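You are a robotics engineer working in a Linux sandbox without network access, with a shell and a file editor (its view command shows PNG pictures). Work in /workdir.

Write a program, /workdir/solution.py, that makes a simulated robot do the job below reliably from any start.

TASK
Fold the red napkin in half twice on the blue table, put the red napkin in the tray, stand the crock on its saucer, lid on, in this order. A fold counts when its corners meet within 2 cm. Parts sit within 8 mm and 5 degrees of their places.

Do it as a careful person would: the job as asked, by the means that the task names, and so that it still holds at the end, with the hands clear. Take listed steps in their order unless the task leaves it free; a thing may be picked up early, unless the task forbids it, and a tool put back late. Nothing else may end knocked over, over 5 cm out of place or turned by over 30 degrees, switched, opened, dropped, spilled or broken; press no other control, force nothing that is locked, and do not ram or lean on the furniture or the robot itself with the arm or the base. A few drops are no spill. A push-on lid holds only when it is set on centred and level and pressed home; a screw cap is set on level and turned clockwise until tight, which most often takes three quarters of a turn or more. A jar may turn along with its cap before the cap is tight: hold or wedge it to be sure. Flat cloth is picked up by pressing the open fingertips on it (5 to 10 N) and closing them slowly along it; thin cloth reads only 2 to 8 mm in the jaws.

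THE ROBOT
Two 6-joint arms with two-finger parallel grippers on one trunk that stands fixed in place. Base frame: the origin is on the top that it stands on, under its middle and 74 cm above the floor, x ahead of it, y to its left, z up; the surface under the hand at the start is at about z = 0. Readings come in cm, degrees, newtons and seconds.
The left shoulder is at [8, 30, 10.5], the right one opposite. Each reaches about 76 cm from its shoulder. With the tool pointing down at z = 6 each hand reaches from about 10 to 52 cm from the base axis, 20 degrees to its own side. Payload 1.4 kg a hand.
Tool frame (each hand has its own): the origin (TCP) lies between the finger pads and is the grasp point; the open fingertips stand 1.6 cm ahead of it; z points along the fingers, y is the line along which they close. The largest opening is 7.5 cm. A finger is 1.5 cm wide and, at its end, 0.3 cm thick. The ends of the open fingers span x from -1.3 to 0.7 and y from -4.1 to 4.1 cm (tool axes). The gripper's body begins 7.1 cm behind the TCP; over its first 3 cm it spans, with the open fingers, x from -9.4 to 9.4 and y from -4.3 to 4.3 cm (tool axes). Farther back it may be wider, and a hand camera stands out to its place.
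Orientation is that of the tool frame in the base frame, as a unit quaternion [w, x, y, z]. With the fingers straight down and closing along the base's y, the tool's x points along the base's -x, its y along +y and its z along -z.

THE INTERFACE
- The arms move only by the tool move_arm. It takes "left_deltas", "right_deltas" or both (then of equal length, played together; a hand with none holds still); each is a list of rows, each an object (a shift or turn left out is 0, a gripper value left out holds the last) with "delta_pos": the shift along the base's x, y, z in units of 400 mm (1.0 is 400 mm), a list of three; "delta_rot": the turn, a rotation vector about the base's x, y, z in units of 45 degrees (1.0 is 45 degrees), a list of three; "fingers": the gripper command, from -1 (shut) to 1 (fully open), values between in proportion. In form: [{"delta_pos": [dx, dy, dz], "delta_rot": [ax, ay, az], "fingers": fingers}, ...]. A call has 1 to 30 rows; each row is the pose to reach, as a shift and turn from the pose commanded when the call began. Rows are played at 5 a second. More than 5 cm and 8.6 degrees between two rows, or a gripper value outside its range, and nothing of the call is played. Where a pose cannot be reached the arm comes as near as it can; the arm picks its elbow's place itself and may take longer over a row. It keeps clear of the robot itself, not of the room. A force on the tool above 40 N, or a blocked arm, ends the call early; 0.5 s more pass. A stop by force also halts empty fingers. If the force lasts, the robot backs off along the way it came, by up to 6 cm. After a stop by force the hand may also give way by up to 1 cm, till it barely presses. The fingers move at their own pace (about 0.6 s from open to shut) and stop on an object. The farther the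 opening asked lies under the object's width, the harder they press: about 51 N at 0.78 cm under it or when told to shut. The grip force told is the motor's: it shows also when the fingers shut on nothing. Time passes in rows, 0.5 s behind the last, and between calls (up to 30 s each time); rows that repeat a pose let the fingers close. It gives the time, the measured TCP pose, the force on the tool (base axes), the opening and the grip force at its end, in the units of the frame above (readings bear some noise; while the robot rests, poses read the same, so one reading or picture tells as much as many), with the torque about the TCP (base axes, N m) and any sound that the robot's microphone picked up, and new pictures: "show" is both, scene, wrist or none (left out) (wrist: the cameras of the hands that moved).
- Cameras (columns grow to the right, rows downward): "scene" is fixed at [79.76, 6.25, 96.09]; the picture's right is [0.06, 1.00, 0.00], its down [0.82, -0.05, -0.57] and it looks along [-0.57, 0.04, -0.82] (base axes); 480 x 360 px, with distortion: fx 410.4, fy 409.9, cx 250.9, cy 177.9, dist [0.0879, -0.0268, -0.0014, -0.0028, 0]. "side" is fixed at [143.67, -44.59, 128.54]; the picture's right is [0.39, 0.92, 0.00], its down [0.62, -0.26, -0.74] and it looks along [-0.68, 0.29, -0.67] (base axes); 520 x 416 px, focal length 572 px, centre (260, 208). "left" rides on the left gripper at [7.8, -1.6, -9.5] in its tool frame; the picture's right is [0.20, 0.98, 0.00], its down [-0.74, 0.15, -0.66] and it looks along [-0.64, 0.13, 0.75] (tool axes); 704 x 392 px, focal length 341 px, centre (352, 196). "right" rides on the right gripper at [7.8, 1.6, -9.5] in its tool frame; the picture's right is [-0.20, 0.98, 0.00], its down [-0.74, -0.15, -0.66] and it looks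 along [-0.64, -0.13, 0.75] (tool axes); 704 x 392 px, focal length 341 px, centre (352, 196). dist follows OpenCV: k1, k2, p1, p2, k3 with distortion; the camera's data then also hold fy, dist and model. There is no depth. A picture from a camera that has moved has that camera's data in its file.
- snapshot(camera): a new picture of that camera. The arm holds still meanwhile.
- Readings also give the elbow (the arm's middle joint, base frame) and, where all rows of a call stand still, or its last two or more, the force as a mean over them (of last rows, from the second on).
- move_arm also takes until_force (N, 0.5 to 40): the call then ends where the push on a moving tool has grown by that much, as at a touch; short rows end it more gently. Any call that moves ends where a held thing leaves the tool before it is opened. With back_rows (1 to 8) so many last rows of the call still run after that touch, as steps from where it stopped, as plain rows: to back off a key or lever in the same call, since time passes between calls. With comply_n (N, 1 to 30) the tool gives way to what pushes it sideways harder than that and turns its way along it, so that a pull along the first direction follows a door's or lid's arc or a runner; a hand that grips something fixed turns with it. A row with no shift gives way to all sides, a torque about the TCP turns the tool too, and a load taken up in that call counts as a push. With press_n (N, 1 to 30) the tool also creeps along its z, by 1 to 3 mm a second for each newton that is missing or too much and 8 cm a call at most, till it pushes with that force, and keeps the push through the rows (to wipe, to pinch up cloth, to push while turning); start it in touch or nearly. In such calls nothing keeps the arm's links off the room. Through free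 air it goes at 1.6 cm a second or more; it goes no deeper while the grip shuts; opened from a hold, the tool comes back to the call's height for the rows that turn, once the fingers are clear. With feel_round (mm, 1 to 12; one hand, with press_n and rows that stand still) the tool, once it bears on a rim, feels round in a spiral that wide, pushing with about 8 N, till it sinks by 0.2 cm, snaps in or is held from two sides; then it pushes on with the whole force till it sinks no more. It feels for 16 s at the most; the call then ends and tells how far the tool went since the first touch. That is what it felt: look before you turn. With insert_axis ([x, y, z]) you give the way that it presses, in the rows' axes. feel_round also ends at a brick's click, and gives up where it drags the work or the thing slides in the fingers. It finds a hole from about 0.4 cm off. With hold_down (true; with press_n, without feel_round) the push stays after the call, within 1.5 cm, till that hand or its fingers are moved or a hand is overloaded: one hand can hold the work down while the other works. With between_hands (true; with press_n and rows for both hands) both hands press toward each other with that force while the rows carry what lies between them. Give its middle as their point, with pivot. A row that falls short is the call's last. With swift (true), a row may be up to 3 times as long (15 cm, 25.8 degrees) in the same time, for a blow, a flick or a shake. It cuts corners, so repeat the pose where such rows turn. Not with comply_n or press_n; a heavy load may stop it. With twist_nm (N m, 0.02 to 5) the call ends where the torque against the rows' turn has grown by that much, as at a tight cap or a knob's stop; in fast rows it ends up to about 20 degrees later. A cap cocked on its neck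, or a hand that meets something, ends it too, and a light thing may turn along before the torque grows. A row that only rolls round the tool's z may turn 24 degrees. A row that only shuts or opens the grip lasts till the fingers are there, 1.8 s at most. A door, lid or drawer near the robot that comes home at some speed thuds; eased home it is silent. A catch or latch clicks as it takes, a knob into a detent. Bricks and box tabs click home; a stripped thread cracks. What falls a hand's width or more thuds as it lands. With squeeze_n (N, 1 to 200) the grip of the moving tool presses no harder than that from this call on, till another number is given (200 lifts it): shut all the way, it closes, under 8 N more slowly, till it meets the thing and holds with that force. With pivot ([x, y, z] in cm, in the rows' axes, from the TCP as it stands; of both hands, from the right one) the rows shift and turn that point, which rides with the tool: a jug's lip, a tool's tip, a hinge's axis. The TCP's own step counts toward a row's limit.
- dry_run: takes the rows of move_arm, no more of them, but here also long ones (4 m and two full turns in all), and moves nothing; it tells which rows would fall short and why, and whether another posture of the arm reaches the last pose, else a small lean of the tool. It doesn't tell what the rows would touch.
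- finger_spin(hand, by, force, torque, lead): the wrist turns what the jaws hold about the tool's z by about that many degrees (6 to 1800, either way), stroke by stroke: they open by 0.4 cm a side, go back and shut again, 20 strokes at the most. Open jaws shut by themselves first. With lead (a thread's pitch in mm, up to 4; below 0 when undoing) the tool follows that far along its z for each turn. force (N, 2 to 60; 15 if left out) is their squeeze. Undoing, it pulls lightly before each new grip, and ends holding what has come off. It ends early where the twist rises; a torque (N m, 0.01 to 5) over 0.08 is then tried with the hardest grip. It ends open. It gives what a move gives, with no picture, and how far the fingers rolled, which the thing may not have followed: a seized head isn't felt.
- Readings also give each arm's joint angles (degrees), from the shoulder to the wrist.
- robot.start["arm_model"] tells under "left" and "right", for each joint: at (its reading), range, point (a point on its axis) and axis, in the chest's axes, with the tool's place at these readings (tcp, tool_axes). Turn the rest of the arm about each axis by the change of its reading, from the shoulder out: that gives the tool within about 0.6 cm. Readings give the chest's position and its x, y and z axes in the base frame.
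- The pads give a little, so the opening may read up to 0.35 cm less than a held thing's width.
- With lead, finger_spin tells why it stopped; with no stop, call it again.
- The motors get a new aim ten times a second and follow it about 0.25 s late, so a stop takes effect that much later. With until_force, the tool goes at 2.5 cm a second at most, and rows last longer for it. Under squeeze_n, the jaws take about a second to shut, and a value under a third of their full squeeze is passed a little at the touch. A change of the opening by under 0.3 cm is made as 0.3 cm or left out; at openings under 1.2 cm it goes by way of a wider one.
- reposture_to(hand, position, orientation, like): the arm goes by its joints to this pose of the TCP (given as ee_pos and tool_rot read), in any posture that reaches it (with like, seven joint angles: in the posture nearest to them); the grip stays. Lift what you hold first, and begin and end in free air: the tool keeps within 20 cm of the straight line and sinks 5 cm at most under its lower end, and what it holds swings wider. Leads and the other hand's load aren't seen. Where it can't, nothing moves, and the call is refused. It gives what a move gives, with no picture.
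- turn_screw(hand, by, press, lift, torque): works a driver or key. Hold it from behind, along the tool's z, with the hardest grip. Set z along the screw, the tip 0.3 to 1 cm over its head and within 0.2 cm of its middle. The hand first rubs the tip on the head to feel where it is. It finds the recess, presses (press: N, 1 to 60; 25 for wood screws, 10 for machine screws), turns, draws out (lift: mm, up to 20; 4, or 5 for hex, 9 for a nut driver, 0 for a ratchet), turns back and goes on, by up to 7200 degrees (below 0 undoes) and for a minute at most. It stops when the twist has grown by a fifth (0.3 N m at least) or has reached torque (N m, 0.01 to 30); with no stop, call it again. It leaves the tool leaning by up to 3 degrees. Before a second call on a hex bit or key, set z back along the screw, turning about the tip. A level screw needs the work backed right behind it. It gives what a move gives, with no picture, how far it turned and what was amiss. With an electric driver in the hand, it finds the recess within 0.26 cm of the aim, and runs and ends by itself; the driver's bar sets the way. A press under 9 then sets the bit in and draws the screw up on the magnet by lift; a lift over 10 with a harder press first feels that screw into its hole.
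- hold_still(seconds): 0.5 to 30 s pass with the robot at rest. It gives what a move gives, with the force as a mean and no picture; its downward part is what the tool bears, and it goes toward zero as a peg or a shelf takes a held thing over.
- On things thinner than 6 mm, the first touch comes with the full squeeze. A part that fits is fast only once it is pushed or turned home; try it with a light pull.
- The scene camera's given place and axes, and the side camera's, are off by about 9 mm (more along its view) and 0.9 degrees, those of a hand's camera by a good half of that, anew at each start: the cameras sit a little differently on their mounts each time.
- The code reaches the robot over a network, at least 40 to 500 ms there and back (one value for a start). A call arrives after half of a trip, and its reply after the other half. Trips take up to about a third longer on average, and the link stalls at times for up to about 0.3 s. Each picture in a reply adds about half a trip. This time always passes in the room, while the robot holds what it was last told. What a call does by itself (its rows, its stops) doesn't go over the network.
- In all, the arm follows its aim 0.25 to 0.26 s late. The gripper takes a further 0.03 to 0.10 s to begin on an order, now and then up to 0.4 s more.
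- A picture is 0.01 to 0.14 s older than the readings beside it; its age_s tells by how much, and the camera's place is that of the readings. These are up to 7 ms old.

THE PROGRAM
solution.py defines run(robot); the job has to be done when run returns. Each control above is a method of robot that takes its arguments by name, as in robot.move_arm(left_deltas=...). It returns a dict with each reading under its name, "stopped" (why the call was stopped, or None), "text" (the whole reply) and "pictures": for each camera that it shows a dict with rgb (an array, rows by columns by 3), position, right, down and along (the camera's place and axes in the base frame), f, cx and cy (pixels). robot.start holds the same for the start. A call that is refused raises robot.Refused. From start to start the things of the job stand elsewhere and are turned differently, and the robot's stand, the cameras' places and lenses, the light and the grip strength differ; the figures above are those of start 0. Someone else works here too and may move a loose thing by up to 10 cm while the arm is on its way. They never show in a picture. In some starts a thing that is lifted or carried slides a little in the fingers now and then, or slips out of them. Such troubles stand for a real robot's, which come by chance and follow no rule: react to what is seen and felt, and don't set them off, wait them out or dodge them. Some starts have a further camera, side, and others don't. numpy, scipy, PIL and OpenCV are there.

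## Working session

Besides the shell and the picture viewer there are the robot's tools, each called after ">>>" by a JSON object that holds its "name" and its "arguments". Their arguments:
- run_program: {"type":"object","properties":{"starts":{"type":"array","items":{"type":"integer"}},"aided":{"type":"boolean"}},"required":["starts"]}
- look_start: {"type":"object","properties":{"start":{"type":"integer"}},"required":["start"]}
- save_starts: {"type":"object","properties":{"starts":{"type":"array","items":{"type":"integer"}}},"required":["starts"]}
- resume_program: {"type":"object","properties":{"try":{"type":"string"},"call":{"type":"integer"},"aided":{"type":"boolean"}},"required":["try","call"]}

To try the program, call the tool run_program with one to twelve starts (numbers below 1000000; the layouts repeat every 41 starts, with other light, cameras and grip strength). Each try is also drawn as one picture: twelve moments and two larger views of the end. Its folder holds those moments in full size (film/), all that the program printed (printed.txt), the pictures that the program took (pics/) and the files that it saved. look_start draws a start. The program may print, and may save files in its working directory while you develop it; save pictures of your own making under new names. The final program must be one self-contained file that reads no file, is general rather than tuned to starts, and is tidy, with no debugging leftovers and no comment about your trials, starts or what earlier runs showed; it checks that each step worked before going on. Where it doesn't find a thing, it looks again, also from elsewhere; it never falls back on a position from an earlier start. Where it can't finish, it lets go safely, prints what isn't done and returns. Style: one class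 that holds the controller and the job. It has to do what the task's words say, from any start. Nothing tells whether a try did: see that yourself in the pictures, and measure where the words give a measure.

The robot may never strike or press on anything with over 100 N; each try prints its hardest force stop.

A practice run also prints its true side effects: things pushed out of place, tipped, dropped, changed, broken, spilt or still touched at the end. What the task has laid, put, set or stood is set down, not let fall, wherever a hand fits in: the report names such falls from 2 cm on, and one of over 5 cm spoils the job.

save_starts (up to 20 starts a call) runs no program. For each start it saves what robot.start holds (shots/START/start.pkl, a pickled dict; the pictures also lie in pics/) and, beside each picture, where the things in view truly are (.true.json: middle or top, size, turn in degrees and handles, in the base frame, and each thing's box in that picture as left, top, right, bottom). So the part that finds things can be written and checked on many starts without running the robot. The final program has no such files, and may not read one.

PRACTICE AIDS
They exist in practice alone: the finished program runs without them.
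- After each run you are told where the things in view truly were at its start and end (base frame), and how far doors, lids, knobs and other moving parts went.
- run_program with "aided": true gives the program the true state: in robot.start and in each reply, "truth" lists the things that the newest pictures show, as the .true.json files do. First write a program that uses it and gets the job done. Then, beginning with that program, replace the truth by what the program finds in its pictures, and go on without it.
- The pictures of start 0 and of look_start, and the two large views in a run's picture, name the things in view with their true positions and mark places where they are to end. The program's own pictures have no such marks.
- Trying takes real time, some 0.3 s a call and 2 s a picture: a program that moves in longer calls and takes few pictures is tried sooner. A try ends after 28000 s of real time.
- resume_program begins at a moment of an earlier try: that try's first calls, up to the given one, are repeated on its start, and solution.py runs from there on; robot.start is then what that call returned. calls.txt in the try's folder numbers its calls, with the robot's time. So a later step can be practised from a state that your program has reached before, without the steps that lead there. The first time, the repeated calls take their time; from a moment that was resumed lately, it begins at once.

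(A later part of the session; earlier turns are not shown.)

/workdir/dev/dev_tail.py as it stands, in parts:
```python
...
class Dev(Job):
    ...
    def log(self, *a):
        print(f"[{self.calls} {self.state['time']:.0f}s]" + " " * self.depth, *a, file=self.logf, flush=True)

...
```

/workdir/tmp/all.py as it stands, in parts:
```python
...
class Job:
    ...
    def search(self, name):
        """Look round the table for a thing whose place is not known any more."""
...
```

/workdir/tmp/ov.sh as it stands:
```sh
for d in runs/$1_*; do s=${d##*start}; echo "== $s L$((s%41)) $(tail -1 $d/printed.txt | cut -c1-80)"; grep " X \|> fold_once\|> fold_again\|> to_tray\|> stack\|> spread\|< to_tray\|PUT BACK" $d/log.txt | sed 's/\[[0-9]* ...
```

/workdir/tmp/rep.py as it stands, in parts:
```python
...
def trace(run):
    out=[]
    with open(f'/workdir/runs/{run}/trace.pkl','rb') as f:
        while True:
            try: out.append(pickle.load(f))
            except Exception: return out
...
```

```bash
cd /workdir; cat dev/dev_tail.py; cat dev/x36.py; cat dev/xh.py | head -60; cat tmp/rep.py
```

```text
import pickle, time, traceback, os
np.set_printoptions(precision=2, suppress=True, linewidth=200)
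NAMES = {"saucer": "saucer", "lid": "crock lid", "crock": "soup crock", "tray": "tray", "napkin": "red napkin"}


class Spy:
    """Passes calls on to the robot and notes what comes back."""
    def __init__(self, robot, job):
        self._r, self._j, self.start, self.Refused = robot, job, robot.start, robot.Refused

    def __getattr__(self, name):
        def call(**kw):
            r = getattr(self._r, name)(**kw)
            self._j.note(name, kw, r)
            return r
        return call


def brief(x):
    if isinstance(x, np.ndarray):
        return str(np.round(x, 1).tolist()) if x.size < 10 else "..."
    if isinstance(x, dict) and "rgb" in x:
        return "view"
    if isinstance(x, dict):
        return "{" + " ".join(f"{k[0]}:{brief(v)}" for k, v in x.items()) + "}"
    if isinstance(x, Shape):
        return f"shape{x.area:.0f}"
    if isinstance(x, (tuple, list)):
        return "(" + " ".join(brief(v) for v in x if not (isinstance(v, np.ndarray) and v.shape == (3, 3))) + ")"
    if isinstance(x, float):
        return f"{x:.2f}"
    return "" if callable(x) else str(x)


class Dev(Job):
    def __init__(self, robot):
        self.truth, self.calls, self.shots, self.t0, self.depth = {}, 0, 0, time.time(), 0
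        self.logf = open("log.txt", "w")
        self.trace = open("trace.pkl", "wb")
        super().__init__(Spy(robot, self))
        self.calls = -1
        self.note("start", {}, robot.start)

    def note(self, name, kw, r):
        self.calls += 1
        for t in r.get("truth") or []:
            old = self.truth.get(t["name"])
            if old and t["name"] in ("saucer", "crock lid", "soup crock", "tray") and np.linalg.norm(np.subtract(old["centre"], t["centre"])) > 0.25:
                self.log("   moved", t["name"], old["centre"], t["centre"], "tilt", t["tilt"])
            self.truth[t["name"]] = t
        if name not in ("snapshot", "start"):
            extra = [l[:220] for l in r["text"].split("\n") if not l.startswith(("left_", "right_", "time", "chest", "left joints", "right joints", "stops so far"))]
            if extra:
                self.log("   !", name, extra)
            if "left_ee_pos" in r:
                pickle.dump(("move", self.calls, {h: self.aimed(h) for h in HANDS}, {k: v for k, v in r.items() if k not in ("pictures", "text")}), self.trace)

    def log(self, *a):
        print(f"[{self.calls} {self.state['time']:.0f}s]" + " " * self.depth, *a, file=self.logf, flush=True)

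    def view(self, name, picture):
        v = super().view(name, picture)
        pickle.dump(("view", self.calls, name, {k: x for k, x in picture.items() if k != "rgb"}, {k: x for k, x in self.state.items() if k not in ("pictures", "text")},
                     {k: x.copy() for k, x in self.errors.items()}, {k: None if x is None else np.array(x) for k, x in self.places.items()}, dict(self.truth)), self.trace)
        self.trace.flush()
        v["call"] = self.calls
        return v

    def say(self, h, tag=""):
        p, R = self.pose(h)
        self.log(tag, h, p, "lag", self.reading(h)[0] - self.aim[h][0], "F", self.state.get(h + "_mean force", self.state[h + "_force"]), "w", self.width(h))

    def nap(self, tag=""):
        t = self.truth.get("red napkin")
        if t:
            C = np.array(t["own_corners"])
            d = lambda a, b: round(float(np.linalg.norm(C[a] - C[b])), 1)
            self.log("   nap", tag, t["own_corners"], t["lies_open"], t["top_z"], "sides", d(0, 1), d(2, 3), "|", d(1, 2), d(3, 0), "diag", d(0, 2), d(1, 3))
            return C

    def report_places(self):
        self.log("errors", self.errors["left"], self.errors["right"])
        if self.truth:
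            self.log("place err", *[f"{n} {self.places[n][:2] - self.truth[NAMES[n]]['centre'][:2]}" for n in STUFF], "yaw", self.places["tray"][2])

    def survey(self):
        super().survey()
        self.report_places()

    def plan_zone(self):
        r = super().plan_zone()
        self.log("zone", self.middle, heading(self.axes[:, 0]), self.near, r)
        pickle.dump(("zone", self.calls, dict(middle=self.middle, axes=self.axes, near=self.near, far=self.far, inside=self.inside)), self.trace)
        return r

    def map_napkin(self, hands, guess, matters=None, **kw):
        shape = super().map_napkin(hands, guess, matters, **kw)
        box = corners(shape, self.axes[:, 0])
        self.log(f"map area {shape.area:.0f}", "box", brief(box), "sides", sides(box), "blunt", blunt(shape, box), f"ragged {ragged(shape.rim, box):.2f}")
        self.nap()
        pickle.dump(("shape", self.calls, tuple(shape), self.truth.get("red napkin")), self.trace)
        return shape

    def pinch(self, grips, opening, *a, **kw):
        spots = super().pinch(grips, opening, *a, **kw)
        for h in grips:
            R = grips[h][1]
            self.log("pinch", h, brief(grips[h][0]), "at", spots[h], "op", opening, "y", brief(R[:, 1]), "z", brief(R[:, 2]), "w", self.width(h), offs(self, h))
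        return spots

    def let_go(self, hands, *a):
        self.log("let_go", {h: brief(self.tip(h)) for h in hands}); self.nap("held")
        return super().let_go(hands, *a)

    def locate(self, name, hand):
        view = super().locate(name, hand); p = self.places[name]
        t = self.truth.get(NAMES[name])
        self.log("locate", name, hand, p, *(["err", p[:2] - t["centre"][:2], "foot", t["foot_top_z"], "tilt", t["tilt"]] if t else []))
        return view

    def watch(self, *a):
        moved = super().watch(*a)
        if moved:
            self.log("WATCH", {n: self.places[n] for n in moved})
        return moved

    def set_down(self, name, hand, *a):
        self.look(hand)
        super().set_down(name, hand, *a)
        self.say(hand, "down")
        t = self.truth.get(NAMES[name])
        if t:
            self.log("down", t["centre"], t["foot_top_z"], t["tilt"])


def traced(name):
    inner = getattr(Dev, name)

    def call(self, *a, **kw):
        self.log(">", name, *map(brief, a))
        self.depth += 1
        try:
            r = inner(self, *a, **kw)
        except Unfinished as e:
            self.log("X", name, e)
            raise
        finally:
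            self.depth -= 1
        if r is not None:
            self.log("<", name, brief(r))
        return r
    setattr(Dev, name, call)


for _n in ("spread", "open_out", "draw_out", "lay_out", "take_side", "shove", "smooth", "fold_once", "square_up", "fold_again", "to_tray", "put_down", "stack", "move", "make_way", "lay", "park"):
    if hasattr(Dev, _n):
        traced(_n)


def offs(j, h):
    if "red napkin" not in j.truth:
        return ""
    d = np.linalg.norm(np.array(j.truth["red napkin"]["own_corners"]) - j.tip(h), axis=1)
    return f"corner {d.argmin()} at {d.min():.1f}"


def run(robot):
    job = Dev(robot)
    try:
        experiment(job)
    except Exception:
        job.log(traceback.format_exc())
        print("EXC")
    job.log("real", round(time.time() - job.t0))


def spy(j):
    """Logs the truth round strokes, tugs and measurements."""
    S = dict(ids=None, stage="", frame=None)
    plain = {n: getattr(j, n) for n in ("fold_once", "fold_again", "to_tray", "folded", "smooth", "second_fold", "carry", "spread", "trail")}
    plain["misfit"] = misfit

    def note(tag, look=True):
        if not j.truth or S["ids"] is None:
            return
        if look:
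            j.look("scene")
        C = own(j)[S["ids"]]
        ev(j, "note", what=tag, **S)
        if S["stage"] == "doubled":
            F = square_to(C[[0, 3], :2], j.truth["red napkin"]["centre"][:2] - C[0, :2]) * [[-1], [1]]
            j.log("P", S["stage"], tag, meet(j)[0], np.round(np.r_[F @ (C[1] - C[0])[:2], C[1, 2], C[0, 2]], 1), np.round(np.r_[F @ (C[2] - C[3])[:2] * (-1, 1), C[2, 2], C[3, 2]], 1))
        elif S["frame"] is not None:
            j.log("P", S["stage"], tag, meet(j)[1], *[np.round(np.r_[S["frame"] @ (c - C[0])[:2], c[2] - C[0, 2]], 1) for c in C[1:]], "A z", C[0, 2], "top", j.truth["red napkin"]["top_z"])

    def spread():
        S.update(ids=None, stage="", frame=None)
        return plain["spread"]()

    def fold_once(square, grips):
        if j.truth:
            S.update(ids=[int(np.linalg.norm(own(j)[:, :2] - c, axis=1).argmin()) for c in square], stage="doubled")
        r = plain["fold_once"](square, grips)
        note("folded")
        return r

    def second_fold(box, shifts):
        r = plain["second_fold"](box, shifts)
        if len(shifts) == 1 and S["ids"] and S["stage"] == "quartered" and r[3][0] == 0:
            S["ids"] = S["ids"][::-1]
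        return r

    def fold_again(box, hems):
        S["stage"] = "quartered"
        if j.truth and int(os.getcwd().split("start")[-1]) % 41 in EASY:
            j.lenience = 1.5
        ids = S["ids"]
        r = plain["fold_again"](box, hems)
        if r is None:
            S.update(ids=ids, stage="doubled", frame=None)
            j.log("PUT BACK")
        return r

    def to_tray(box, hem):
        S["stage"] = "tray"
        return plain["to_tray"](box, hem)

    def folded(guess, height):
        r = plain["folded"](guess, height)
        if S["stage"] != "doubled":
            S["frame"] = corner_axes(r[1], 0)
        note("mapped", False)
        return r

    def smooth(ends):
        if S["stage"] == "quartered":
            if S["frame"] is None:
                way = ends[0][1]
                side = vec(-way[1], way[0])
                S["frame"] = np.array([way, side * np.sign(side @ (j.truth["red napkin"]["centre"][:2] - own(j)[S["ids"][0], :2]))]) if j.truth else None
            note("unstroked")
        plain["smooth"](ends)

    def carry(*a, **kw):
        if S["stage"] == "tray":
            note("pinched")
        return plain["carry"](*a, **kw)

    def spy_misfit(shape, box, k, hem):
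        r = plain["misfit"](shape, box, k, hem)
        if j.truth and S["ids"]:
            ev(j, "misfit", box=box, k=k, hem=hem, found=r, **S)
        j.log("P  misfit", k, f"{r:.2f}", "top", top_corner(shape, box[k], corner_axes(box, k), hem), "sides", np.round(sides(box), 1), f"ragged {ragged(shape.rim, box):.1f}")
        return r

    def spy_followed(before, after, points):
        r = plain["followed"](before, after, points)
        j.log("followed", None if r is None else brief(r - points))
        return r
    plain["followed"] = followed
    globals()["followed"] = spy_followed
    globals()["misfit"] = spy_misfit
    for n, f in list(locals().items()):
        if n in plain and n != "misfit":
            setattr(j, n, f)
    play = j.play

    def timed(*a, **kw):
        if j.truth and j.state["time"] > LIMIT:
            raise RuntimeError("time")
        return play(*a, **kw)
    j.play = timed


def experiment(j):
    spy(j)
    try:
        j.do()
        print("end", round(j.state["time"]))
    except RuntimeError as e:
        print("stopped", e)




def resume(j):
    import base64, zlib
    key = min(RESUME, key=lambda k: abs(k[0] - j.state["time"]) + abs(k[1] - j.state["left_ee_pos"][0]))
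    d = RESUME[key]
    j.errors = {k: np.array(v) for k, v in d["errors"].items()}
    j.places = {k: None if v is None else np.array(v) for k, v in d["places"].items()}
    j.aim = {h: forward(h, np.array(q)) for h, q in d["aim"].items()}
    j.jaws = {h: 0.0 if j.width(h) < 1.2 else j.width(h) for h in HANDS}
    for k, v in d["zone"].items():
        setattr(j, k, np.array(v) if isinstance(v, list) else v)
    top = np.frombuffer(zlib.decompress(base64.b64decode(d["top"])), np.uint8).reshape(MAP_SHAPE).copy()
    j.inside = depth_map(top)
    pickle.dump(("zone", j.calls, dict(middle=j.middle, axes=j.axes, near=j.near, far=j.far, inside=j.inside)), j.trace)
    j.log("resume", d["name"], d["k"])
    return d["k"]


def own(j):
    return np.array(j.truth["red napkin"]["own_corners"])


def meet(j):
    C = own(j)
    D = np.linalg.norm(C[:, None] - C[None], axis=2)
    return round(float(min(max(D[0, 1], D[2, 3]), max(D[1, 2], D[3, 0]))), 1), round(float(D.max()), 1)


def ev(j, tag, **kw):
    pickle.dump(("ev", j.calls, tag, dict(kw, C=own(j), t=j.state["time"])), j.trace)
    j.trace.flush()


def pairs(j, tag):
    C = own(j)
    m = meet(j)
    if m[1] < 12:
        b = C[:, 2].argmin()
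        j.log("P", tag, m, *[np.round(c - C[0] * (1, 1, 0), 1) for c in C], "top", j.truth["red napkin"]["top_z"])
    else:
        ps = min(([(0, 1), (3, 2)], [(1, 2), (0, 3)]), key=lambda ps: sum(np.linalg.norm(C[a] - C[b]) for a, b in ps))
        j.log("P", tag, m, *[f"{a}-{b} {np.round(C[a, :2] - C[b, :2], 1)} z {C[a, 2]} {C[b, 2]} at {C[b, :2]}" for a, b in ps], "top", j.truth["red napkin"]["top_z"])
import json,glob,pickle,sys,os
open('/workdir/tmp/all.py','w').write(''.join(open(_f).read() for _f in sorted(glob.glob('/workdir/dev/p[0-9]*.py')))); exec(compile(open('/workdir/tmp/all.py').read(),'/workdir/tmp/all.py','exec'))
np.set_printoptions(precision=2,suppress=True,linewidth=200)
NAMES = {"saucer": "saucer", "lid": "crock lid", "crock": "soup crock", "tray": "tray", "napkin": "red napkin"}
def things(s):
    T={}
    for f in glob.glob(f'/workdir/shots/{s}/pics/*.true.json') or glob.glob(f'/workdir/shots/{s%41}/pics/*.true.json'):
        for t in json.load(open(f))['things']: T[t['name']]=t
    return T
class FakeRobot:
    def __init__(s,start): s.start=start
def trace(run):
    out=[]
    with open(f'/workdir/runs/{run}/trace.pkl','rb') as f:
        while True:
            try: out.append(pickle.load(f))
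            except Exception: return out
def replay(run,calls=None,fresh=False):
    """job, views as they were (or with zero errors when fresh)"""
    tr=[t for t in trace(run) if t[0]=='view']; j=Job(FakeRobot(tr[0][4])); V=[]
    files={n:iter(sorted(glob.glob(f'/workdir/runs/{run}/pics/*_{n}.png'),key=lambda f:int(f.split('/')[-1].split('_')[0]))[-sum(t[2]==n for t in tr):]) for n in ('left','right','scene','side')}
    for _,call,name,pic,state,errors,places,truth in tr:
        f=next(files[name])
        if calls is not None and call not in calls: continue
        j.state=state
        if not fresh: j.errors=errors; j.places=places
        v=j.view(name,dict(pic,rgb=cv2.imread(f)[...,::-1].copy())); v['call']=call; v['truth']=truth; v['places']=places; V.append(v)
    return j,V
def montage(ims,cols,scale=1,out='/workdir/tmp/m.png'):
    ims=[cv2.resize(i,None,fx=scale,fy=scale,interpolation=cv2.INTER_AREA if scale<1 else cv2.INTER_CUBIC) for i in ims]
    H=max(i.shape[0] for i in ims);W=max(i.shape[1] for i in ims); M=np.zeros((-(-len(ims)//cols)*H,cols*W,3),np.uint8)
    for k,i in enumerate(ims): M[k//cols*H:k//cols*H+i.shape[0],k%cols*W:k%cols*W+i.shape[1]]=i if i.ndim==3 else i[...,None]
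    cv2.imwrite(out,M[...,::-1])
```

```bash
cd /workdir; ls runs | cut -c1-3 | uniq -c | awk '$1>=6{printf "%s(%s) ",$2,$1}'; echo; for b in 054 061 069; do echo "#### $b"; for d in runs/${b}_*; do grep "P doubled" $d/log.txt | sed 's/\[[0-9]* \([0-9]*\)s\] */\1 /; s/P doubled //' | awk -v s=${d##*start} '/folded/{if(l)print l" || "m; l=s" "$0; m=""} /mapped/{ $1="";$2=""; m=$0} END{if(l)print l" || "m}' | tr -s ' '; done; done
```

```text
009(12) 010(12) 011(12) 014(12) 015(12) 016(12) 017(12) 018(12) 023(12) 025(12) 026(12) 060(12) 061(12) 069(12) 
#### 054
#### 061
1878 323 folded 1.9 [1.1 0.7 1.5 0.1] [-0.1 0.7 0.5 0.1] || 0.9 [ 0.4 -0.1 0.9 0.1] [-0.3 0.4 0.3 0.1]
1878 664 folded 0.9 [ 0.3 -0.7 0.6 0.1] [0.2 0.4 0.7 0.7] || 0.6 [ 0.3 -0.5 0.1 0.1] [0.2 0.3 0.6 0.5]
1887 709 folded 2.7 [1.6 0.7 1. 1.5] [-0. 0.6 2.8 0.2] || 3.9 [2.7 2.7 0.4 1.2] [-1.1 -0.2 0.1 0.1]
1892 284 folded 1.8 [0.6 1. 1.3 0. ] [-0.3 0.8 0.4 0.1] || 1.8 [-0.4 -0.8 -0.2 -1.7] [-0.2 0.6 0.1 0.1]
1903 343 folded 4.0 [0.9 3.7 1.5 0.1] [-0.4 -0.1 0.3 0.2] || 3.6 [0.3 3.3 1.4 0.1] [0.2 1.4 0.3 0.7]
1906 493 folded 3.1 [ 2.6 -1.7 1.3 1. ] [-0.6 1.4 1. 0.1] || 2.8 [ 2. -1.9 1.1 0.5] [-0.6 0.8 0.5 0.1]
1912 713 folded 2.1 [ 0.6 -0.4 1.5 0.1] [0.2 1.8 1.2 0.1] || 1.5 [ 0.8 -0.8 0.6 0.1] [-0.6 0.9 1.1 0.1]
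1915 270 folded 0.8 [0.4 0.1 0.7 0.8] [-0.7 0.3 0.4 0.1] || 0.7 [ 0.3 -0.2 0.4 0.3] [-0.7 0.2 0.1 0.1]
1918 783 folded 2.3 [-0.5 0.1 0.8 0.1] [ 1.7 -0.4 1.5 0.1] || 1.0 [-0.5 0.4 0.5 0.1] [1. 0.1 0.3 0.1]
#### 069
1927 418 folded 1.8 [ 1.3 -0.1 1.3 0.1] [-0.1 -0. 0.8 0.1] || 1.7 [ 0.8 -1. 1.3 0.1] [-0.2 -0.1 0.1 0.1]
1934 267 folded 2.5 [0.6 0.4 0.2 0.2] [-0.4 2.1 1.5 0.1] || 2.0 [0.7 0.3 0.2 0.1] [-0.7 1.8 0.6 0.1]
1934 625 folded 2.1 [ 1.3 -1.6 0.7 0.6] [-0.4 -0.2 1.1 0.7] || 1.9 [ 1.1 -1.5 0.6 0.3] [-0.8 -0.4 0.8 0.6]
1939 455 folded 1.6 [1.2 0.1 1.2 0.1] [-0.4 0.5 0.6 0.1] || 1.3 [ 0.9 -0.3 1. 0.1] [-0.3 0.2 0.2 0.1]
1940 611 folded 2.7 [2.2 1.2 1.5 0.4] [-0.4 1.4 0.1 0.1] || 1.9 [1.1 0.2 1.7 0.2] [-0.6 1.1 0.1 0.1]
1945 586 folded 2.3 [1.7 1.6 0.2 0.1] [-0.8 0.5 0.4 1.2] || 2.6 [2. 1.7 0.2 0.1] [-0.4 0.8 0.4 1. ]
1947 295 folded 2.7 [ 1.4 -2.2 1.6 0.7] [0.2 0.7 0.3 0.1] || 3.5 [ 1. -3.3 0.8 0.4] [ 0.1 -1.5 0.1 0.1]
1951 268 folded 1.2 [0.9 0.5 1. 0.3] [ 0.1 -0. 0.5 0.4] || 1.0 [0.9 0.1 0.6 0.3] [0.1 0. 0.4 0.4]
1955 309 folded 2.8 [0.9 0. 0.2 0.1] [0.2 2.5 1.8 0.6] || 2.8 [1.8 0. 0.2 0.2] [-1.4 2.2 1.2 0.3]
1955 695 folded 3.7 [ 3.5 -0.9 1.2 0.3] [-1.4 2.1 0.5 0.1] || 3.3 [ 2.7 -1.8 0.8 0.4] [-1.7 1.7 0.1 0.1]
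```

```bash
cd /workdir; diff <(cat dev_bak061/p6_fold.py) <(cat dev/p6_fold.py) | head -80; for b in 054 061; do bash tmp/ov.sh $b; done
```

```text
4c4
<     def carry_over(self, hands, way, goals):
---
>     def carry_over(self, hands, way, goals, tilt):
11c11
<                      aligned(turn(axis, slope) @ x + math.sin(math.radians(slope)) * level, turn(axis, 30 * s) @ -UP))
---
>                      aligned(turn(axis, slope) @ x + math.sin(math.radians(slope)) * level, turn(axis, tilt * s) @ -UP))
57a58,59
>         left, right = ((grips[h].point - square[list(NEAR)].mean(0)) @ unit(square[1] - square[2]) for h in HANDS)
>         aside += (left + right) / 2
62c64
<         if span < SIDE - 4.5:
---
>         if span < left - right - 6:
64c66,67
<         self.carry_over(HANDS, way, goals)
---
>         span = max(span, left - right - 1.1)
>         self.carry_over(HANDS, way, goals, 30)
74a78,89
>     def tilt_at(self, hand, point, way):
>         """How far there is room to tilt a hand at a point, its fingers against a way, and how far its joints then let it."""
>         axis = np.cross(UP, vec(*way, 0))
>         for tilt in (56, 44, 30):
>             R = aligned(np.sign(axis[:2] @ (BASE[hand] - point)) * axis, turn(axis, tilt) @ -UP)
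>             q = self.posture(hand, vec(*point, 2.3) - 1.6 * R[:, 2], R)
>             if q is not None:
>                 balls, z = body(hand, q), self.true(hand, q)[1][:, 2]
>                 if gap(balls, body(OTHER[hand], REST[OTHER[hand]])) > APART and gap(balls[6:], self.crockery()) > 0.5:
>                     return tilt, heading((-z[2], -z[:2] @ way))
>         return None, -math.inf
> 
76,77c91,95
<         """The best way to fold the doubled napkin after one of these shifts: shift, hand, grip, and which corners go to which."""
<         options = []
---
>         """The best way to fold the doubled napkin after one of these shifts.
> 
>         Gives shift, hand, grip, which corners go to which, and the tilt at the release, which lets the gathered edge spring out.
>         """
>         options, least, best = [], math.inf, None
85c103,105
<         for _, n, hand, ks in sorted(options):
---
>         for cost, n, hand, ks in sorted(options):
>             if cost >= least:
>                 break
87,91c107,115
<             way, rested = square_to(start, end[0] - start[0])[1], REST[OTHER[hand]]
<             grip = self.edge_grip(hand, start.mean(0), way, 6.0, 2, other=rested, askew=10)
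<             if grip and self.stance(hand, end.mean(0) - 4 * way, way, 3.0, rested, askew=10) is not None:
<                 return shifts[n][0], hand, grip, ks
<         raise Unfinished("the doubled napkin is out of reach")
---
>             way = square_to(start, end[0] - start[0])[1]
>             tilt, reached = self.tilt_at(hand, end.mean(0) - 4 * way, way)
>             cost += max(0, 50 - reached) / 3
>             grip = cost < least and self.edge_grip(hand, start.mean(0), way, 6.0, 2, other=REST[OTHER[hand]], askew=10)
>             if grip:
>                 least, best = cost, (shifts[n][0], hand, grip, ks, tilt)
>         if best is None:
>             raise Unfinished("the doubled napkin is out of reach")
>         return best
152c176,177
<         Gives its corners then, from the open one along that end, and the hems of the corner that lies on top.
---
>         Gives its corners then, from the open one along that end, and the hems of the corner that lies on top;
>         or None, with the end put back, if the fingers did not get both layers.
158c183
<         _, hand, grip, ks = self.second_fold(box, [(np.zeros(2), 0)])
---
>         _, hand, grip, ks, tilt = self.second_fold(box, [(np.zeros(2), 0)])
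163,164c188,192
<         if self.width(hand) <= 0.11:
<             raise Unfinished("the doubled napkin could not be pinched")
---
>         if self.width(hand) < 0.2:
>             self.nudge({hand: vec(*-1.5 * grip.way, 1.2 - self.tip(hand)[2])})
>             self.let_go([hand], 6.0)
== 1804 L0 EXC
174 fold_once | 241 fold_again | 283 to_tray | 335 X  did not get into the tray | 
== 1878 L33 end 865
28 spread | 199 fold_once | 243 X a hand did not get to  | 260 spread | 293 fold_once | 374 fold_again | 439 X 's corners do not meet | 445 spread | 638 fold_once | 716 fold_again | 768 to_tray | 803 TRAYOK | 803 stack | 
== 1887 L1 stopped time
28 spread | 394 fold_once | 417 X  slipped out of the finger | 430 spread | 546 fold_once | 576 X  was not taken by its corn | 586 spread | 670 fold_once | 810 X 's corners do not meet | 817 spread | 
== 1892 L6 stopped time
56 spread | 254 fold_once | 379 X 's corners do not meet | 386 spread | 650 X  slipped out of the finger | 662 spread | 
== 1893 L7 stopped time
27 spread | 283 fold_once | 316 X  was not taken by its corn | 327 spread | 394 fold_once | 434 X  was not taken by its corn | 443 spread | 546 fold_once | 563 X  slipped out of the finger | 576 spread | 881 fold_once | 
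== 1898 L12 stopped time
22 spread | 617 X  slipped out of the finger | 627 spread | 
== 1903 L17 stopped time
55 spread | 315 fold_once | 436 X 's corners do not meet | 442 spread | 
== 1904 L18 stopped time
28 spread | 755 X  would not lie flat | 762 spread | 
== 1905 L19 stopped time
26 spread | 759 X  would not lie flat | 766 spread | 
== 1906 L20 end 785
68 spread | 237 X  slipped out of the finger | 252 spread | 454 fold_once | 548 fold_again | 597 to_tray | 646 TRAYOK | 646 stack | 778 X the crock is not centred o | 
== 1912 L26 stopped time
25 spread | 680 fold_once | 776 fold_again | 818 to_tray | 872 X 's corners do not meet | 878 spread | 
== 1915 L29 end 520
22 spread | 244 fold_once | 342 fold_again | 388 to_tray | 439 TRAYOK | 439 stack | 
== 1918 L32 stopped time
25 spread | 761 fold_once | 843 fold_again | 887 X 's corners do not meet | 893 spread | 
```

```bash
cd /workdir; cat > tmp/f1.py <<'E'
import re,glob,sys,numpy as np,json
np.set_printoptions(precision=1,suppress=True,linewidth=220,floatmode='fixed')
def arr(s): return np.array(json.loads(s))
def num(s): return np.array([float(x) for x in re.findall(r'-?\d+\.?\d*(?:e-?\d+)?',s)])
rows=[]
for d in sorted(sum((glob.glob('runs/'+g) for g in sys.argv[1:]),[])):
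    try: L=open(d+'/log.txt').read().split('\n')
    except Exception: continue
    for i,l in enumerate(L):
        if '> fold_once' not in l: continue
        sq=arr(re.search(r'\[\[.*?\]\]',l).group(0))
        nap=next((L[k] for k in range(i,max(i-12,0),-1) if ' nap ' in L[k]),None)
        if not nap: continue
        C0=arr(re.search(r'\[\[.*?\]\]',nap).group(0)); ids=[int(np.linalg.norm(C0[:,:2]-c,axis=1).argmin()) for c in sq]; C0=C0[ids]
        way=sq[0]+sq[3]-sq[1]-sq[2]; way/=np.linalg.norm(way); left=np.array([-way[1],way[0]])
        P={}; end=None
        for k in range(i+1,min(i+40,len(L))):
            m=L[k]
            if ' X ' in m: break
            if ' pinch ' in m:
                h=m.split('pinch ')[1][0]; g=re.search(r'pinch \w+ (\[.*?\]) at (\[.*?\]) op .* y (\[.*?\]) z (\[.*?\]) w (\S+) corner \d at (\S+)',m)
                P[h]=dict(g=num(g.group(1)),y=num(g.group(3)),w=float(g.group(5)),d=float(g.group(6)))
            if 'let_go' in m and "'left'" in m and "'right'" in m:
                T={h:num(re.search(r"'%s': '(\[.*?\])'"%n,m).group(1)) for h,n in (('l','left'),('r','right'))}
                H=arr(re.search(r'\[\[.*?\]\]',L[k+1]).group(0))[ids]
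            if '< fold_once' in m: end=arr(re.search(r'\[\[.*?\]\]',m).group(0))
            if 'P doubled folded' in m and end is not None:
                v=num(m.split('folded')[1]); res={'l':v[1:5],'r':v[5:9]}
                mm=[x for x in L[k+1:k+80] if 'P doubled mapped' in x][:2]
                v2=num(mm[-1].split('mapped')[1]) if mm else v; res2={'l':v2[1:5],'r':v2[5:9]}
                for h,f,n,s in (('l',0,1,1),('r',3,2,-1)):
                    F=np.array([way,-s*left])  # ahead, inward
                    print(d[5:8],d[-4:],h,'near0',np.r_[F@(C0[n,:2]-sq[n]),C0[n,2]],'far0',np.r_[F@(C0[f,:2]-sq[f]),C0[f,2]],'grip',F@(P[h]['g']-sq[n]),'y%4.0f'%((np.degrees(np.arctan2(*(F@P[h]['y'][:2])[::-1]))+45)%180-45),'w %.2f d %.1f'%(P[h]['w'],P[h]['d']),
                      'farE',F@(H[f,:2]-end[f]),'tip',np.r_[F@(T[h][:2]-H[f,:2]),T[h][2]],'c-tip',np.r_[F@(H[n,:2]-T[h][:2]),H[n,2]-T[h][2]],'res',np.r_[-res[h][1],res[h][0],res[h][2]],np.r_[-res2[h][1],res2[h][0],res2[h][2]])
                break
E
python3 tmp/f1.py '05*' '06*' | tr -s ' ' | sed 's/\[ /[/g'
```

```text
060 1846 l near0 [0.9 1.6 1.2] far0 [0.1 0.8 0.1] grip [0.9 1.8] y 41 w 0.15 d 0.6 farE [0.2 0.8] tip [-3.4 1.1 2.1] c-tip [0.4 -0.7 0.4] res [-0.7 -0.2 1.4] [-0.3 -0.3 0.7]
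060 1846 r near0 [0.9 0.8 1.9] far0 [0.3 0.3 0.1] grip [1.4 1.4] y 49 w 0.17 d 2.1 farE [0.2 0.3] tip [-3.3 1.4 2.3] c-tip [-0.1 -0.8 2.3] res [-0.3 -0.3 0.1] [-0.1 -0.3 0.1]
060 1849 l near0 [-0.1 0.5 0.1] far0 [-0.4 0.6 0.4] grip [0.9 1.2] y 43 w 0.15 d 0.3 farE [0.1 0.7] tip [-3.1 0.8 2.3] c-tip [0.3 0.1 0.1] res [-0.2 -0.3 1.1] [-0.3 -0.2 1.0]
060 1849 r near0 [0.7 1.2 1.6] far0 [-0.0 -0.5 0.1] grip [1.7 1.7] y 51 w 0.17 d 2.0 farE [-0.6 -0.5] tip [-2.4 1.8 2.4] c-tip [0.1 -0.5 1.8] res [-0.0 0.3 0.2] [-0.0 0.3 0.2]
060 1855 l near0 [0.8 2.2 0.1] far0 [0.2 0.3 0.4] grip [1.1 1.4] y 48 w 0.18 d 0.7 farE [0.8 0.4] tip [-3.9 0.9 2.2] c-tip [0.6 0.7 -0.1] res [-2.8 1.2 1.0] [-3.2 1.4 1.0]
060 1855 r near0 [0.0 0.3 0.7] far0 [-0.2 0.5 0.1] grip [0.8 1.3] y 2 w 0.18 d 1.8 farE [0.2 0.6] tip [-3.5 1.0 2.1] c-tip [0.4 -1.2 1.4] res [-0.4 -0.1 0.9] [-0.4 -0.1 0.9]
060 1861 l near0 [0.3 0.2 0.1] far0 [-0.4 0.3 0.2] grip [0.9 1.2] y 48 w 0.18 d 0.4 farE [0.9 0.2] tip [-4.2 1.4 2.3] c-tip [-0.2 -0.2 0.2] res [-3.5 0.6 2.0] [-3.9 0.3 1.4]
060 1861 r near0 [0.9 1.2 0.9] far0 [0.2 0.7 0.7] grip [0.7 1.3] y 38 w 0.13 d 0.9 farE [-0.2 0.7] tip [-2.6 1.6 2.4] c-tip [0.4 -0.2 0.8] res [0.3 0.2 0.5] [0.2 0.5 0.4]
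060 1868 l near0 [1.3 1.3 2.1] far0 [-0.6 0.3 0.1] grip [1.0 1.5] y 42 w 0.22 d 2.1 farE [-0.7 0.3] tip [-2.3 1.2 2.5] c-tip [0.3 -0.6 2.2] res [0.2 -0.4 0.1] [0.1 -0.3 0.1]
060 1868 r near0 [0.3 0.2 0.1] far0 [-0.7 1.1 0.1] grip [1.3 0.9] y 3 w 0.22 d 0.5 farE [-0.6 1.2] tip [-2.4 0.5 2.4] c-tip [-0.3 -0.6 -0.4] res [-0.5 0.3 2.0] [-0.2 0.1 1.4]
060 1871 l near0 [0.4 0.8 1.3] far0 [0.2 0.8 0.1] grip [1.0 0.9] y 52 w 0.16 d 1.8 farE [0.3 0.9] tip [-3.6 1.1 2.0] c-tip [0.6 -0.3 2.1] res [-0.3 0.1 0.2] [-0.2 0.1 0.2]
060 1871 r near0 [0.3 0.6 1.3] far0 [-0.9 0.7 0.1] grip [1.3 1.1] y 46 w 0.16 d 2.1 farE [-0.8 0.5] tip [-2.5 1.5 2.2] c-tip [0.3 -0.6 2.0] res [-0.4 -0.1 1.2] [-0.2 -0.7 0.3]
060 1874 l near0 [0.4 0.5 1.1] far0 [-0.4 0.1 0.1] grip [0.6 1.4] y 44 w 0.16 d 1.8 farE [-0.3 0.2] tip [-2.8 1.5 2.2] c-tip [-0.3 -1.3 1.6] res [-0.4 -0.3 0.1] [-0.4 -0.2 0.1]
060 1874 r near0 [-0.0 0.6 0.4] far0 [-0.3 0.5 0.5] grip [0.7 1.0] y 38 w 0.13 d 0.5 farE [-0.2 0.5] tip [-3.4 1.2 1.5] c-tip [0.4 0.2 -0.1] res [0.3 0.4 0.2] [0.3 0.4 0.1]
060 1882 l near0 [0.2 0.8 1.3] far0 [0.1 0.6 0.1] grip [0.9 1.5] y 25 w 0.16 d 1.6 farE [0.6 0.2] tip [-3.6 1.4 2.2] c-tip [0.5 -0.6 1.8] res [-0.9 -0.2 0.4] [-0.7 -0.2 0.5]
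060 1882 r near0 [1.3 0.7 1.4] far0 [0.1 0.5 0.8] grip [0.9 1.1] y 44 w 0.16 d 1.4 farE [0.9 1.2] tip [-4.1 0.2 1.7] c-tip [-0.2 -1.2 1.1] res [-1.9 -0.8 0.7] [-1.7 -0.6 0.6]
061 1878 l near0 [1.0 0.6 1.0] far0 [-0.4 1.1 0.1] grip [1.5 1.2] y 65 w 0.17 d 0.7 farE [-0.1 1.0] tip [-2.6 1.0 2.4] c-tip [0.4 0.7 0.9] res [-0.7 1.1 1.5] [0.1 0.4 0.9]
061 1878 r near0 [0.2 0.2 0.7] far0 [0.3 0.2 0.1] grip [0.8 1.1] y 46 w 0.17 d 1.3 farE [0.2 0.2] tip [-2.8 1.5 2.3] c-tip [0.8 0.1 1.3] res [-0.7 -0.1 0.5] [-0.4 -0.3 0.3]
061 1878 l near0 [0.8 0.6 0.9] far0 [-0.5 0.7 0.1] grip [1.2 1.3] y 45 w 0.17 d 1.3 farE [-0.5 0.7] tip [-2.1 1.8 2.0] c-tip [0.1 -0.7 1.5] res [0.7 0.3 0.6] [0.5 0.3 0.1]
061 1878 r near0 [0.3 0.5 1.0] far0 [-0.7 0.3 1.2] grip [1.0 1.3] y 45 w 0.17 d 1.9 farE [0.0 0.3] tip [-2.5 1.4 2.5] c-tip [0.1 -0.8 1.8] res [-0.4 0.2 0.7] [-0.3 0.2 0.6]
061 1887 l near0 [0.3 0.6 0.1] far0 [-1.7 0.9 1.7] grip [0.9 1.4] y 52 w 0.15 d 0.8 farE [-1.5 0.4] tip [-1.2 1.3 2.2] c-tip [1.7 -0.4 -0.3] res [-0.7 1.6 1.0] [-2.5 2.5 0.7]
061 1887 r near0 [1.1 1.1 1.9] far0 [-0.6 -0.1 0.2] grip [1.0 1.1] y 89 w 0.19 d 1.8 farE [-0.8 -0.1] tip [-1.8 0.9 2.4] c-tip [-0.5 -0.5 2.1] res [-0.6 -0.0 2.8] [0.2 -1.0 0.1]
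061 1892 l near0 [0.0 0.1 0.1] far0 [-0.9 0.5 -0.5] grip [1.1 0.8] y 47 w 0.16 d 0.4 farE [-0.5 0.5] tip [-2.5 1.5 2.4] c-tip [0.0 0.1 0.4] res [-1.0 0.6 1.3] [0.4 -0.4 0.9]
061 1892 r near0 [0.5 0.8 0.9] far0 [0.1 0.6 0.1] grip [1.0 1.2] y 43 w 0.20 d 0.8 farE [-0.1 0.5] tip [-2.6 0.8 1.8] c-tip [0.2 -0.5 0.7] res [-0.8 -0.3 0.4] [-0.7 -0.3 0.1]
061 1903 l near0 [0.8 0.8 0.7] far0 [0.4 -0.1 0.1] grip [1.2 1.3] y 46 w 0.15 d 0.2 farE [1.7 0.3] tip [-4.3 0.8 1.9] c-tip [0.1 0.2 0.0] res [-3.7 0.9 1.5] [-3.5 0.2 1.2]
061 1903 r near0 [0.0 0.8 0.5] far0 [-0.7 0.8 1.2] grip [1.0 1.3] y 36 w 0.12 d 1.3 farE [-0.8 0.8] tip [-1.9 -0.5 2.3] c-tip [0.7 -0.3 1.4] res [0.1 -0.4 0.3] [-1.4 0.0 0.3]
061 1906 l near0 [0.3 1.9 0.4] far0 [-0.9 0.8 1.0] grip [1.3 1.3] y 6 w 0.17 d 1.9 farE [-1.5 0.8] tip [-1.0 1.4 2.4] c-tip [0.6 1.4 1.2] res [1.7 2.6 1.3] [1.9 2.0 1.1]
061 1906 r near0 [0.3 0.6 0.8] far0 [-0.2 0.5 0.1] grip [1.0 1.5] y 42 w 0.17 d 0.7 farE [0.3 0.8] tip [-3.0 0.3 2.3] c-tip [0.2 -0.1 0.9] res [-1.4 -0.6 1.0] [-0.8 -0.6 0.5]
061 1912 l near0 [0.0 0.6 0.9] far0 [-0.1 0.7 0.1] grip [1.0 1.3] y 45 w 0.20 d 1.7 farE [-0.1 0.9] tip [-3.0 1.2 1.8] c-tip [0.4 -0.6 2.1] res [0.4 0.6 1.5] [0.6 0.7 0.9]
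061 1912 r near0 [0.1 0.3 0.1] far0 [-0.4 0.1 0.1] grip [1.2 1.3] y 45 w 0.17 d 0.2 farE [-0.3 0.0] tip [-2.6 1.5 1.8] c-tip [-0.1 -0.2 -0.2] res [-1.8 0.2 1.2] [-1.0 -0.8 1.0]
061 1915 l near0 [0.3 0.6 1.5] far0 [-0.7 0.4 0.9] grip [1.4 1.3] y 46 w 0.16 d 2.3 farE [-0.6 0.6] tip [-2.2 1.7 1.9] c-tip [-0.3 -0.9 2.3] res [-0.1 0.4 0.7] [0.1 0.4 0.4]
061 1915 r near0 [-0.1 0.7 0.1] far0 [-0.2 1.1 0.1] grip [0.9 1.4] y 28 w 0.16 d 1.7 farE [-0.1 1.0] tip [-2.7 0.9 2.2] c-tip [0.6 -0.0 1.7] res [-0.3 -0.7 0.4] [-0.2 -0.7 0.1]
061 1918 l near0 [0.2 0.1 0.6] far0 [-0.2 0.8 0.5] grip [0.8 1.0] y 45 w 0.16 d 0.9 farE [0.3 1.1] tip [-3.1 0.5 2.3] c-tip [-0.0 0.3 1.1] res [-0.1 -0.5 0.8] [-0.4 -0.6 0.4]
061 1918 r near0 [0.6 1.2 1.0] far0 [-0.6 -0.4 0.1] grip [1.1 1.4] y 24 w 0.16 d 1.4 farE [-0.3 -0.5] tip [-2.4 1.3 2.5] c-tip [0.5 0.2 1.5] res [0.4 1.7 1.5] [0.4 1.1 0.4]
069 1927 l near0 [-0.1 0.5 0.1] far0 [0.1 -0.1 0.1] grip [0.8 1.2] y 43 w 0.20 d 0.2 farE [0.5 -0.0] tip [-2.9 2.2 2.2] c-tip [-0.2 -0.2 0.2] res [0.1 1.3 1.3] [1.0 0.8 1.3]
069 1927 r near0 [0.2 0.1 0.7] far0 [0.2 0.1 0.1] grip [0.5 2.4] y 51 w 0.16 d 1.8 farE [0.2 0.0] tip [-3.0 1.5 2.4] c-tip [0.2 -0.7 1.9] res [0.0 -0.1 0.8] [0.1 -0.2 0.1]
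069 1934 l near0 [2.1 1.3 1.6] far0 [-0.6 1.0 0.6] grip [1.4 1.4] y 26 w 0.15 d 1.9 farE [0.6 0.7] tip [-3.5 1.8 2.3] c-tip [0.7 -0.3 2.1] res [-0.4 0.6 0.2] [-0.3 0.7 0.2]
069 1934 r near0 [1.0 0.5 0.1] far0 [0.3 0.5 0.1] grip [1.2 1.3] y 40 w 0.19 d 0.8 farE [0.2 0.8] tip [-2.9 0.8 2.2] c-tip [-0.6 -0.2 -0.4] res [-2.1 -0.4 1.5] [-2.0 -0.5 0.6]
069 1934 l near0 [0.5 0.7 0.5] far0 [-0.5 0.4 1.1] grip [1.2 1.3] y 45 w 0.15 d 2.3 farE [-0.5 0.5] tip [-2.2 1.9 2.3] c-tip [1.0 -0.2 2.4] res [1.6 1.3 0.7] [1.5 1.2 0.7]
069 1934 r near0 [0.4 -0.3 0.3] far0 [-1.5 0.4 0.7] grip [1.4 1.7] y 58 w 0.15 d 0.7 farE [-1.2 0.4] tip [-1.6 0.6 2.4] c-tip [-0.3 0.4 -0.4] res [0.2 -0.4 1.1] [0.5 -0.8 0.8]
069 1939 l near0 [-0.0 0.6 0.5] far0 [0.4 0.7 0.1] grip [0.9 1.1] y 37 w 0.18 d 0.7 farE [0.5 0.6] tip [-2.5 1.3 2.1] c-tip [0.6 0.1 1.0] res [-0.1 1.2 1.2] [0.3 0.9 1.0]
069 1939 r near0 [-0.2 0.2 0.3] far0 [-0.2 0.2 0.1] grip [0.9 1.1] y 45 w 0.15 d 2.1 farE [0.2 0.1] tip [-2.9 1.1 1.9] c-tip [0.2 -0.6 1.9] res [-0.5 -0.4 0.6] [-0.2 -0.3 0.2]
069 1940 l near0 [0.0 0.4 0.1] far0 [0.0 0.0 0.3] grip [1.1 1.2] y 34 w 0.17 d 0.3 farE [0.0 0.1] tip [-2.5 2.3 2.2] c-tip [0.2 0.2 -0.1] res [-1.2 2.2 1.5] [-0.0 1.1 1.7]
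069 1940 r near0 [0.9 0.7 0.7] far0 [0.2 0.5 0.1] grip [1.5 1.3] y 48 w 0.17 d 1.1 farE [1.3 0.6] tip [-4.6 0.7 1.1] c-tip [0.2 -0.6 1.0] res [-1.4 -0.4 0.1] [-1.0 -0.6 0.1]
069 1945 l near0 [0.6 1.9 1.1] far0 [1.1 0.2 0.1] grip [1.2 1.5] y 5 w 0.13 d 1.7 farE [1.3 0.3] tip [-3.9 0.8 2.3] c-tip [0.0 1.2 0.7] res [-1.6 1.7 0.2] [-1.8 1.9 0.2]
069 1945 r near0 [0.2 0.1 0.6] far0 [0.1 0.8 1.2] grip [0.7 1.1] y 33 w 0.20 d 1.3 farE [0.1 0.7] tip [-2.7 0.7 2.3] c-tip [-0.1 -1.0 1.0] res [-0.5 -0.8 0.4] [-0.8 -0.5 0.4]
069 1947 l near0 [0.6 0.3 0.1] far0 [-0.5 0.4 0.5] grip [1.3 1.1] y 19 w 0.17 d 0.4 farE [-0.8 0.4] tip [-1.8 1.3 2.3] c-tip [-0.2 -0.5 -0.2] res [2.2 1.4 1.6] [3.1 0.7 1.0]
069 1947 r near0 [0.7 1.5 1.4] far0 [-0.3 0.5 0.1] grip [1.6 1.7] y 42 w 0.17 d 1.8 farE [1.0 0.7] tip [-3.7 0.4 1.9] c-tip [1.4 0.8 1.3] res [-0.7 0.2 0.3] [1.3 0.8 0.1]
069 1951 l near0 [0.0 0.0 0.2] far0 [0.1 -0.1 0.3] grip [0.8 0.9] y 44 w 0.14 d 0.4 farE [-0.2 0.2] tip [-2.4 1.4 2.4] c-tip [0.1 -0.1 0.4] res [-0.5 0.9 1.0] [-0.1 0.9 0.6]
069 1951 r near0 [-0.1 0.2 1.4] far0 [-0.5 0.3 0.9] grip [0.5 0.7] y 6 w 0.16 d 2.1 farE [1.0 0.1] tip [-3.5 0.4 2.4] c-tip [0.7 0.5 2.1] res [0.0 0.1 0.5] [-0.0 0.1 0.4]
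069 1955 l near0 [1.0 1.2 1.7] far0 [0.2 0.4 0.3] grip [1.1 1.5] y 48 w 0.17 d 1.7 farE [0.1 0.3] tip [-2.8 2.4 2.3] c-tip [0.4 -0.8 2.0] res [-0.0 0.9 0.2] [0.0 0.9 0.2]
069 1955 r near0 [-0.6 0.0 0.1] far0 [-0.6 0.7 0.6] grip [0.7 1.0] y 46 w 0.24 d 0.3 farE [1.8 0.9] tip [-4.9 0.3 2.0] c-tip [0.0 0.0 -0.2] res [-2.5 0.2 1.8] [-2.1 -1.1 1.3]
069 1955 l near0 [0.1 2.1 0.1] far0 [-0.8 -0.3 1.0] grip [1.2 1.9] y 42 w 0.17 d 1.3 farE [-1.0 -0.1] tip [-1.6 2.7 2.3] c-tip [1.0 1.1 0.4] res [0.9 3.5 1.2] [1.9 3.1 0.7]
069 1955 r near0 [-0.1 -0.4 0.1] far0 [-0.2 0.4 0.1] grip [0.7 0.9] y 48 w 0.14 d 1.2 farE [0.6 0.4] tip [-3.6 -0.3 1.6] c-tip [0.7 0.1 1.2] res [-2.1 -1.4 0.5] [-1.8 -1.6 0.1]
```

```bash
cd /workdir; cat > tmp/f2.py <<'E'
exec(open('/workdir/tmp/rep.py').read())
import re
np.set_printoptions(precision=1,suppress=True,linewidth=220,floatmode='fixed')
def arr(s): return np.array(json.loads(s))
for d in sorted(sum((glob.glob('runs/'+g) for g in sys.argv[1:]),[])):
    L=open(d+'/log.txt').read().split('\n'); T=None
    for i,l in enumerate(L):
        if '> fold_once' not in l: continue
        T=T or [t for t in trace(d[5:]) if t[0]=='view' and t[2]=='scene']
        c0=int(l[1:].split()[0]); sq=arr(re.search(r'\[\[.*?\]\]',l).group(0))
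        seg=L[i+1:i+30]; e=next((k for k,m in enumerate(seg) if '< fold_once' in m or ' X ' in m),None)
        if e is None or ' X ' in seg[e]: continue
        seg=seg[:e+1]
        fo=[(int(m[1:].split()[0]),m.split('followed')[1]) for m in seg if 'followed' in m]
        before=next(t for t in T if t[1]>=c0+1 and t[1]>c0); 
        C=lambda t: np.array(t[7]['red napkin']['own_corners'])
        ids=[int(np.linalg.norm(C(before)[:,:2]-c,axis=1).argmin()) for c in sq]; f=[ids[0],ids[3]]
        held=[m for m in seg if 'nap held' in m][-1]; H=arr(re.search(r'\[\[.*?\]\]',held).group(0))
        after=next(t for t in T if t[1]>int(seg[e][1:].split()[0]))
        print(d[5:8],d[-4:],'x',sq[[0,3],0],end=' ')
        for c,s in fo:
            t=next(t for t in T if t[1]==c)
            print('| est',arr(s)[:,0] if 'None' not in s else None,'true',(C(t)-C(before))[f,0],end=' ')
        print('| held',(H-C(before))[f,0],'after',(C(after)-C(before))[f,0],'z',C(before)[f,2],H[f,2])
E
timeout 300 python3 tmp/f2.py '060*' '061*' '069*' | tr -s ' ' | sed 's/\[ /[/g'
```

```text
060 1846 x [50.0 52.0] | held [-1.4 -1.3] after [-1.4 -1.3] z [0.1 0.1] [0.1 0.1]
060 1849 x [50.1 50.1] | held [-0.5 -1.1] after [-0.4 -1.1] z [0.4 0.1] [0.5 0.1]
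060 1855 x [47.2 49.2] | held [-0.2 -1.9] after [-0.2 -1.8] z [0.4 0.1] [0.3 0.1]
060 1861 x [45.8 42.7] | held [1.5 -0.9] after [1.5 -0.8] z [0.2 0.7] [0.5 0.8]
060 1868 x [50.5 48.9] | held [-1.2 -0.6] after [-1.0 -0.3] z [0.1 0.1] [0.1 0.1]
060 1871 x [52.8 53.2] | held [-0.2 -0.6] after [-0.2 -0.1] z [0.1 0.1] [0.1 0.1]
060 1874 x [50.7 49.8] | held [-0.9 -1.3] after [-0.9 -1.3] z [0.1 0.5] [0.1 0.2]
060 1882 x [48.8 49.7] | held [-1.3 -0.4] after [-1.2 -0.3] z [0.1 0.8] [0.1 0.8]
061 1878 x [43.8 47.0] | est [-1.1 -1.4] true [-1.3 -1.4] | est [-0.9 -1.7] true [-1.0 -1.7] | held [-0.6 -1.8] after [-0.4 -1.7] z [0.1 0.1] [0.1 0.1]
061 1878 x [50.3 50.7] | est [-0.9 -1.1] true [-0.9 -1.0] | est [-0.9 -1.0] true [-0.9 -1.0] | held [-0.9 -0.3] after [-1.0 0.0] z [0.1 1.2] [0.1 1.2]
061 1887 x [39.8 44.6] | est [-1.1 -2.0] true [-1.3 -2.1] | est [-1.1 -2.0] true [-1.3 -2.0] | held [-0.9 -2.2] after [-0.6 -2.2] z [1.7 0.2] [1.7 0.1]
061 1892 x [53.8 49.9] | est [-1.2 -1.2] true [-1.1 -1.2] | est [-0.9 -1.3] true [-0.7 -1.4] | held [-0.5 -1.5] after [-0.4 -1.5] z [-0.5 0.1] [-0.1 0.1]
061 1903 x [46.9 48.0] | est [-1.3 -1.3] true [-1.2 -2.2] | est [-1.3 -1.3] true [-1.1 -2.2] | held [0.0 -1.4] after [0.0 -1.2] z [0.1 1.2] [0.1 1.2]
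061 1906 x [48.5 45.9] | est [-2.1 -1.6] true [-2.2 -1.7] | est [-2.6 -1.0] true [-2.8 -1.1] | held [-3.2 -0.4] after [-3.2 0.1] z [1.0 0.1] [1.0 0.1]
061 1912 x [53.9 53.9] | est [-1.3 -1.2] true [-1.3 -1.2] | est [-1.3 -1.2] true [-1.3 -1.2] | held [-1.3 -1.1] after [-1.3 -0.9] z [0.1 0.1] [0.1 0.1]
061 1915 x [50.1 49.6] | est [1.6 1.6] true [-1.2 -0.9] | est [1.6 1.6] true [-1.2 -0.9] | held [1.7 1.7] after [1.8 2.2] z [0.9 0.1] [0.9 0.1]
061 1918 x [51.7 51.1] | est [-1.7 -1.7] true [-1.7 -2.2] | est [-1.9 -1.9] true [-1.9 -1.8] | held [-1.4 -1.6] after [-1.2 -1.7] z [0.5 0.1] [0.3 0.1]
069 1927 x [53.5 52.7] | est [-1.6 -1.2] true [-1.7 -1.2] | est [-1.4 -1.2] true [-1.5 -1.2] | held [-1.0 -1.2] after [-1.0 -1.1] z [0.1 0.1] [0.1 0.1]
069 1934 x [51.6 48.6] | est [-2.2 -1.0] true [-2.3 -0.9] | est [-2.1 -1.2] true [-2.1 -1.1] | held [-0.8 -1.3] after [-0.7 -1.3] z [0.6 0.1] [0.6 0.1]
069 1934 x [51.5 52.8] | est [-1.7 -1.4] true [-1.8 -1.3] | est [-1.6 -1.3] true [-1.6 -1.3] | held [-1.6 -1.0] after [-1.5 -0.9] z [1.1 0.7] [1.1 0.7]
069 1939 x [51.8 52.1] | est [-1.8 -1.3] true [-1.8 -1.3] | est [-1.7 -1.3] true [-1.8 -1.2] | held [-1.6 -0.9] after [-1.1 -0.9] z [0.1 0.1] [0.4 0.1]
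069 1940 x [52.8 51.5] | est [-1.7 -1.1] true [-1.7 -1.1] | est [-1.8 -1.1] true [-1.8 -1.1] | held [-1.8 0.0] after [-1.9 0.1] z [0.3 0.1] [0.4 0.1]
069 1945 x [50.6 50.6] | est [-1.3 -2.1] true [-1.3 -2.2] | est [-1.3 -2.1] true [-1.3 -2.2] | held [-1.1 -2.1] after [-1.1 -2.2] z [0.1 1.2] [0.1 1.2]
069 1947 x [49.4 47.7] | est [-2.0 -1.3] true [-2.0 -1.3] | est [-2.3 -0.7] true [-2.4 -0.5] | held [-2.6 0.7] after [-2.7 0.9] z [0.5 0.1] [0.6 0.1]
069 1951 x [47.8 47.8] | est [-1.0 -2.0] true [-0.8 -2.0] | est [-1.2 -1.4] true [-1.1 -1.3] | held [-1.5 0.1] after [-1.5 0.1] z [0.3 0.9] [0.3 0.9]
069 1955 x [49.3 51.7] | est [-0.7 -0.8] true [-0.6 -0.8] | est [-0.7 -0.9] true [-0.6 -0.9] | held [-0.8 1.5] after [-0.8 1.7] z [0.3 0.6] [0.4 0.7]
069 1955 x [51.3 50.9] | est [-0.9 -1.4] true [-0.8 -1.4] | est [-1.2 -1.2] true [-1.1 -1.0] | held [-1.4 -0.4] after [-1.3 -0.4] z [1.0 0.1] [1.0 0.1]
```

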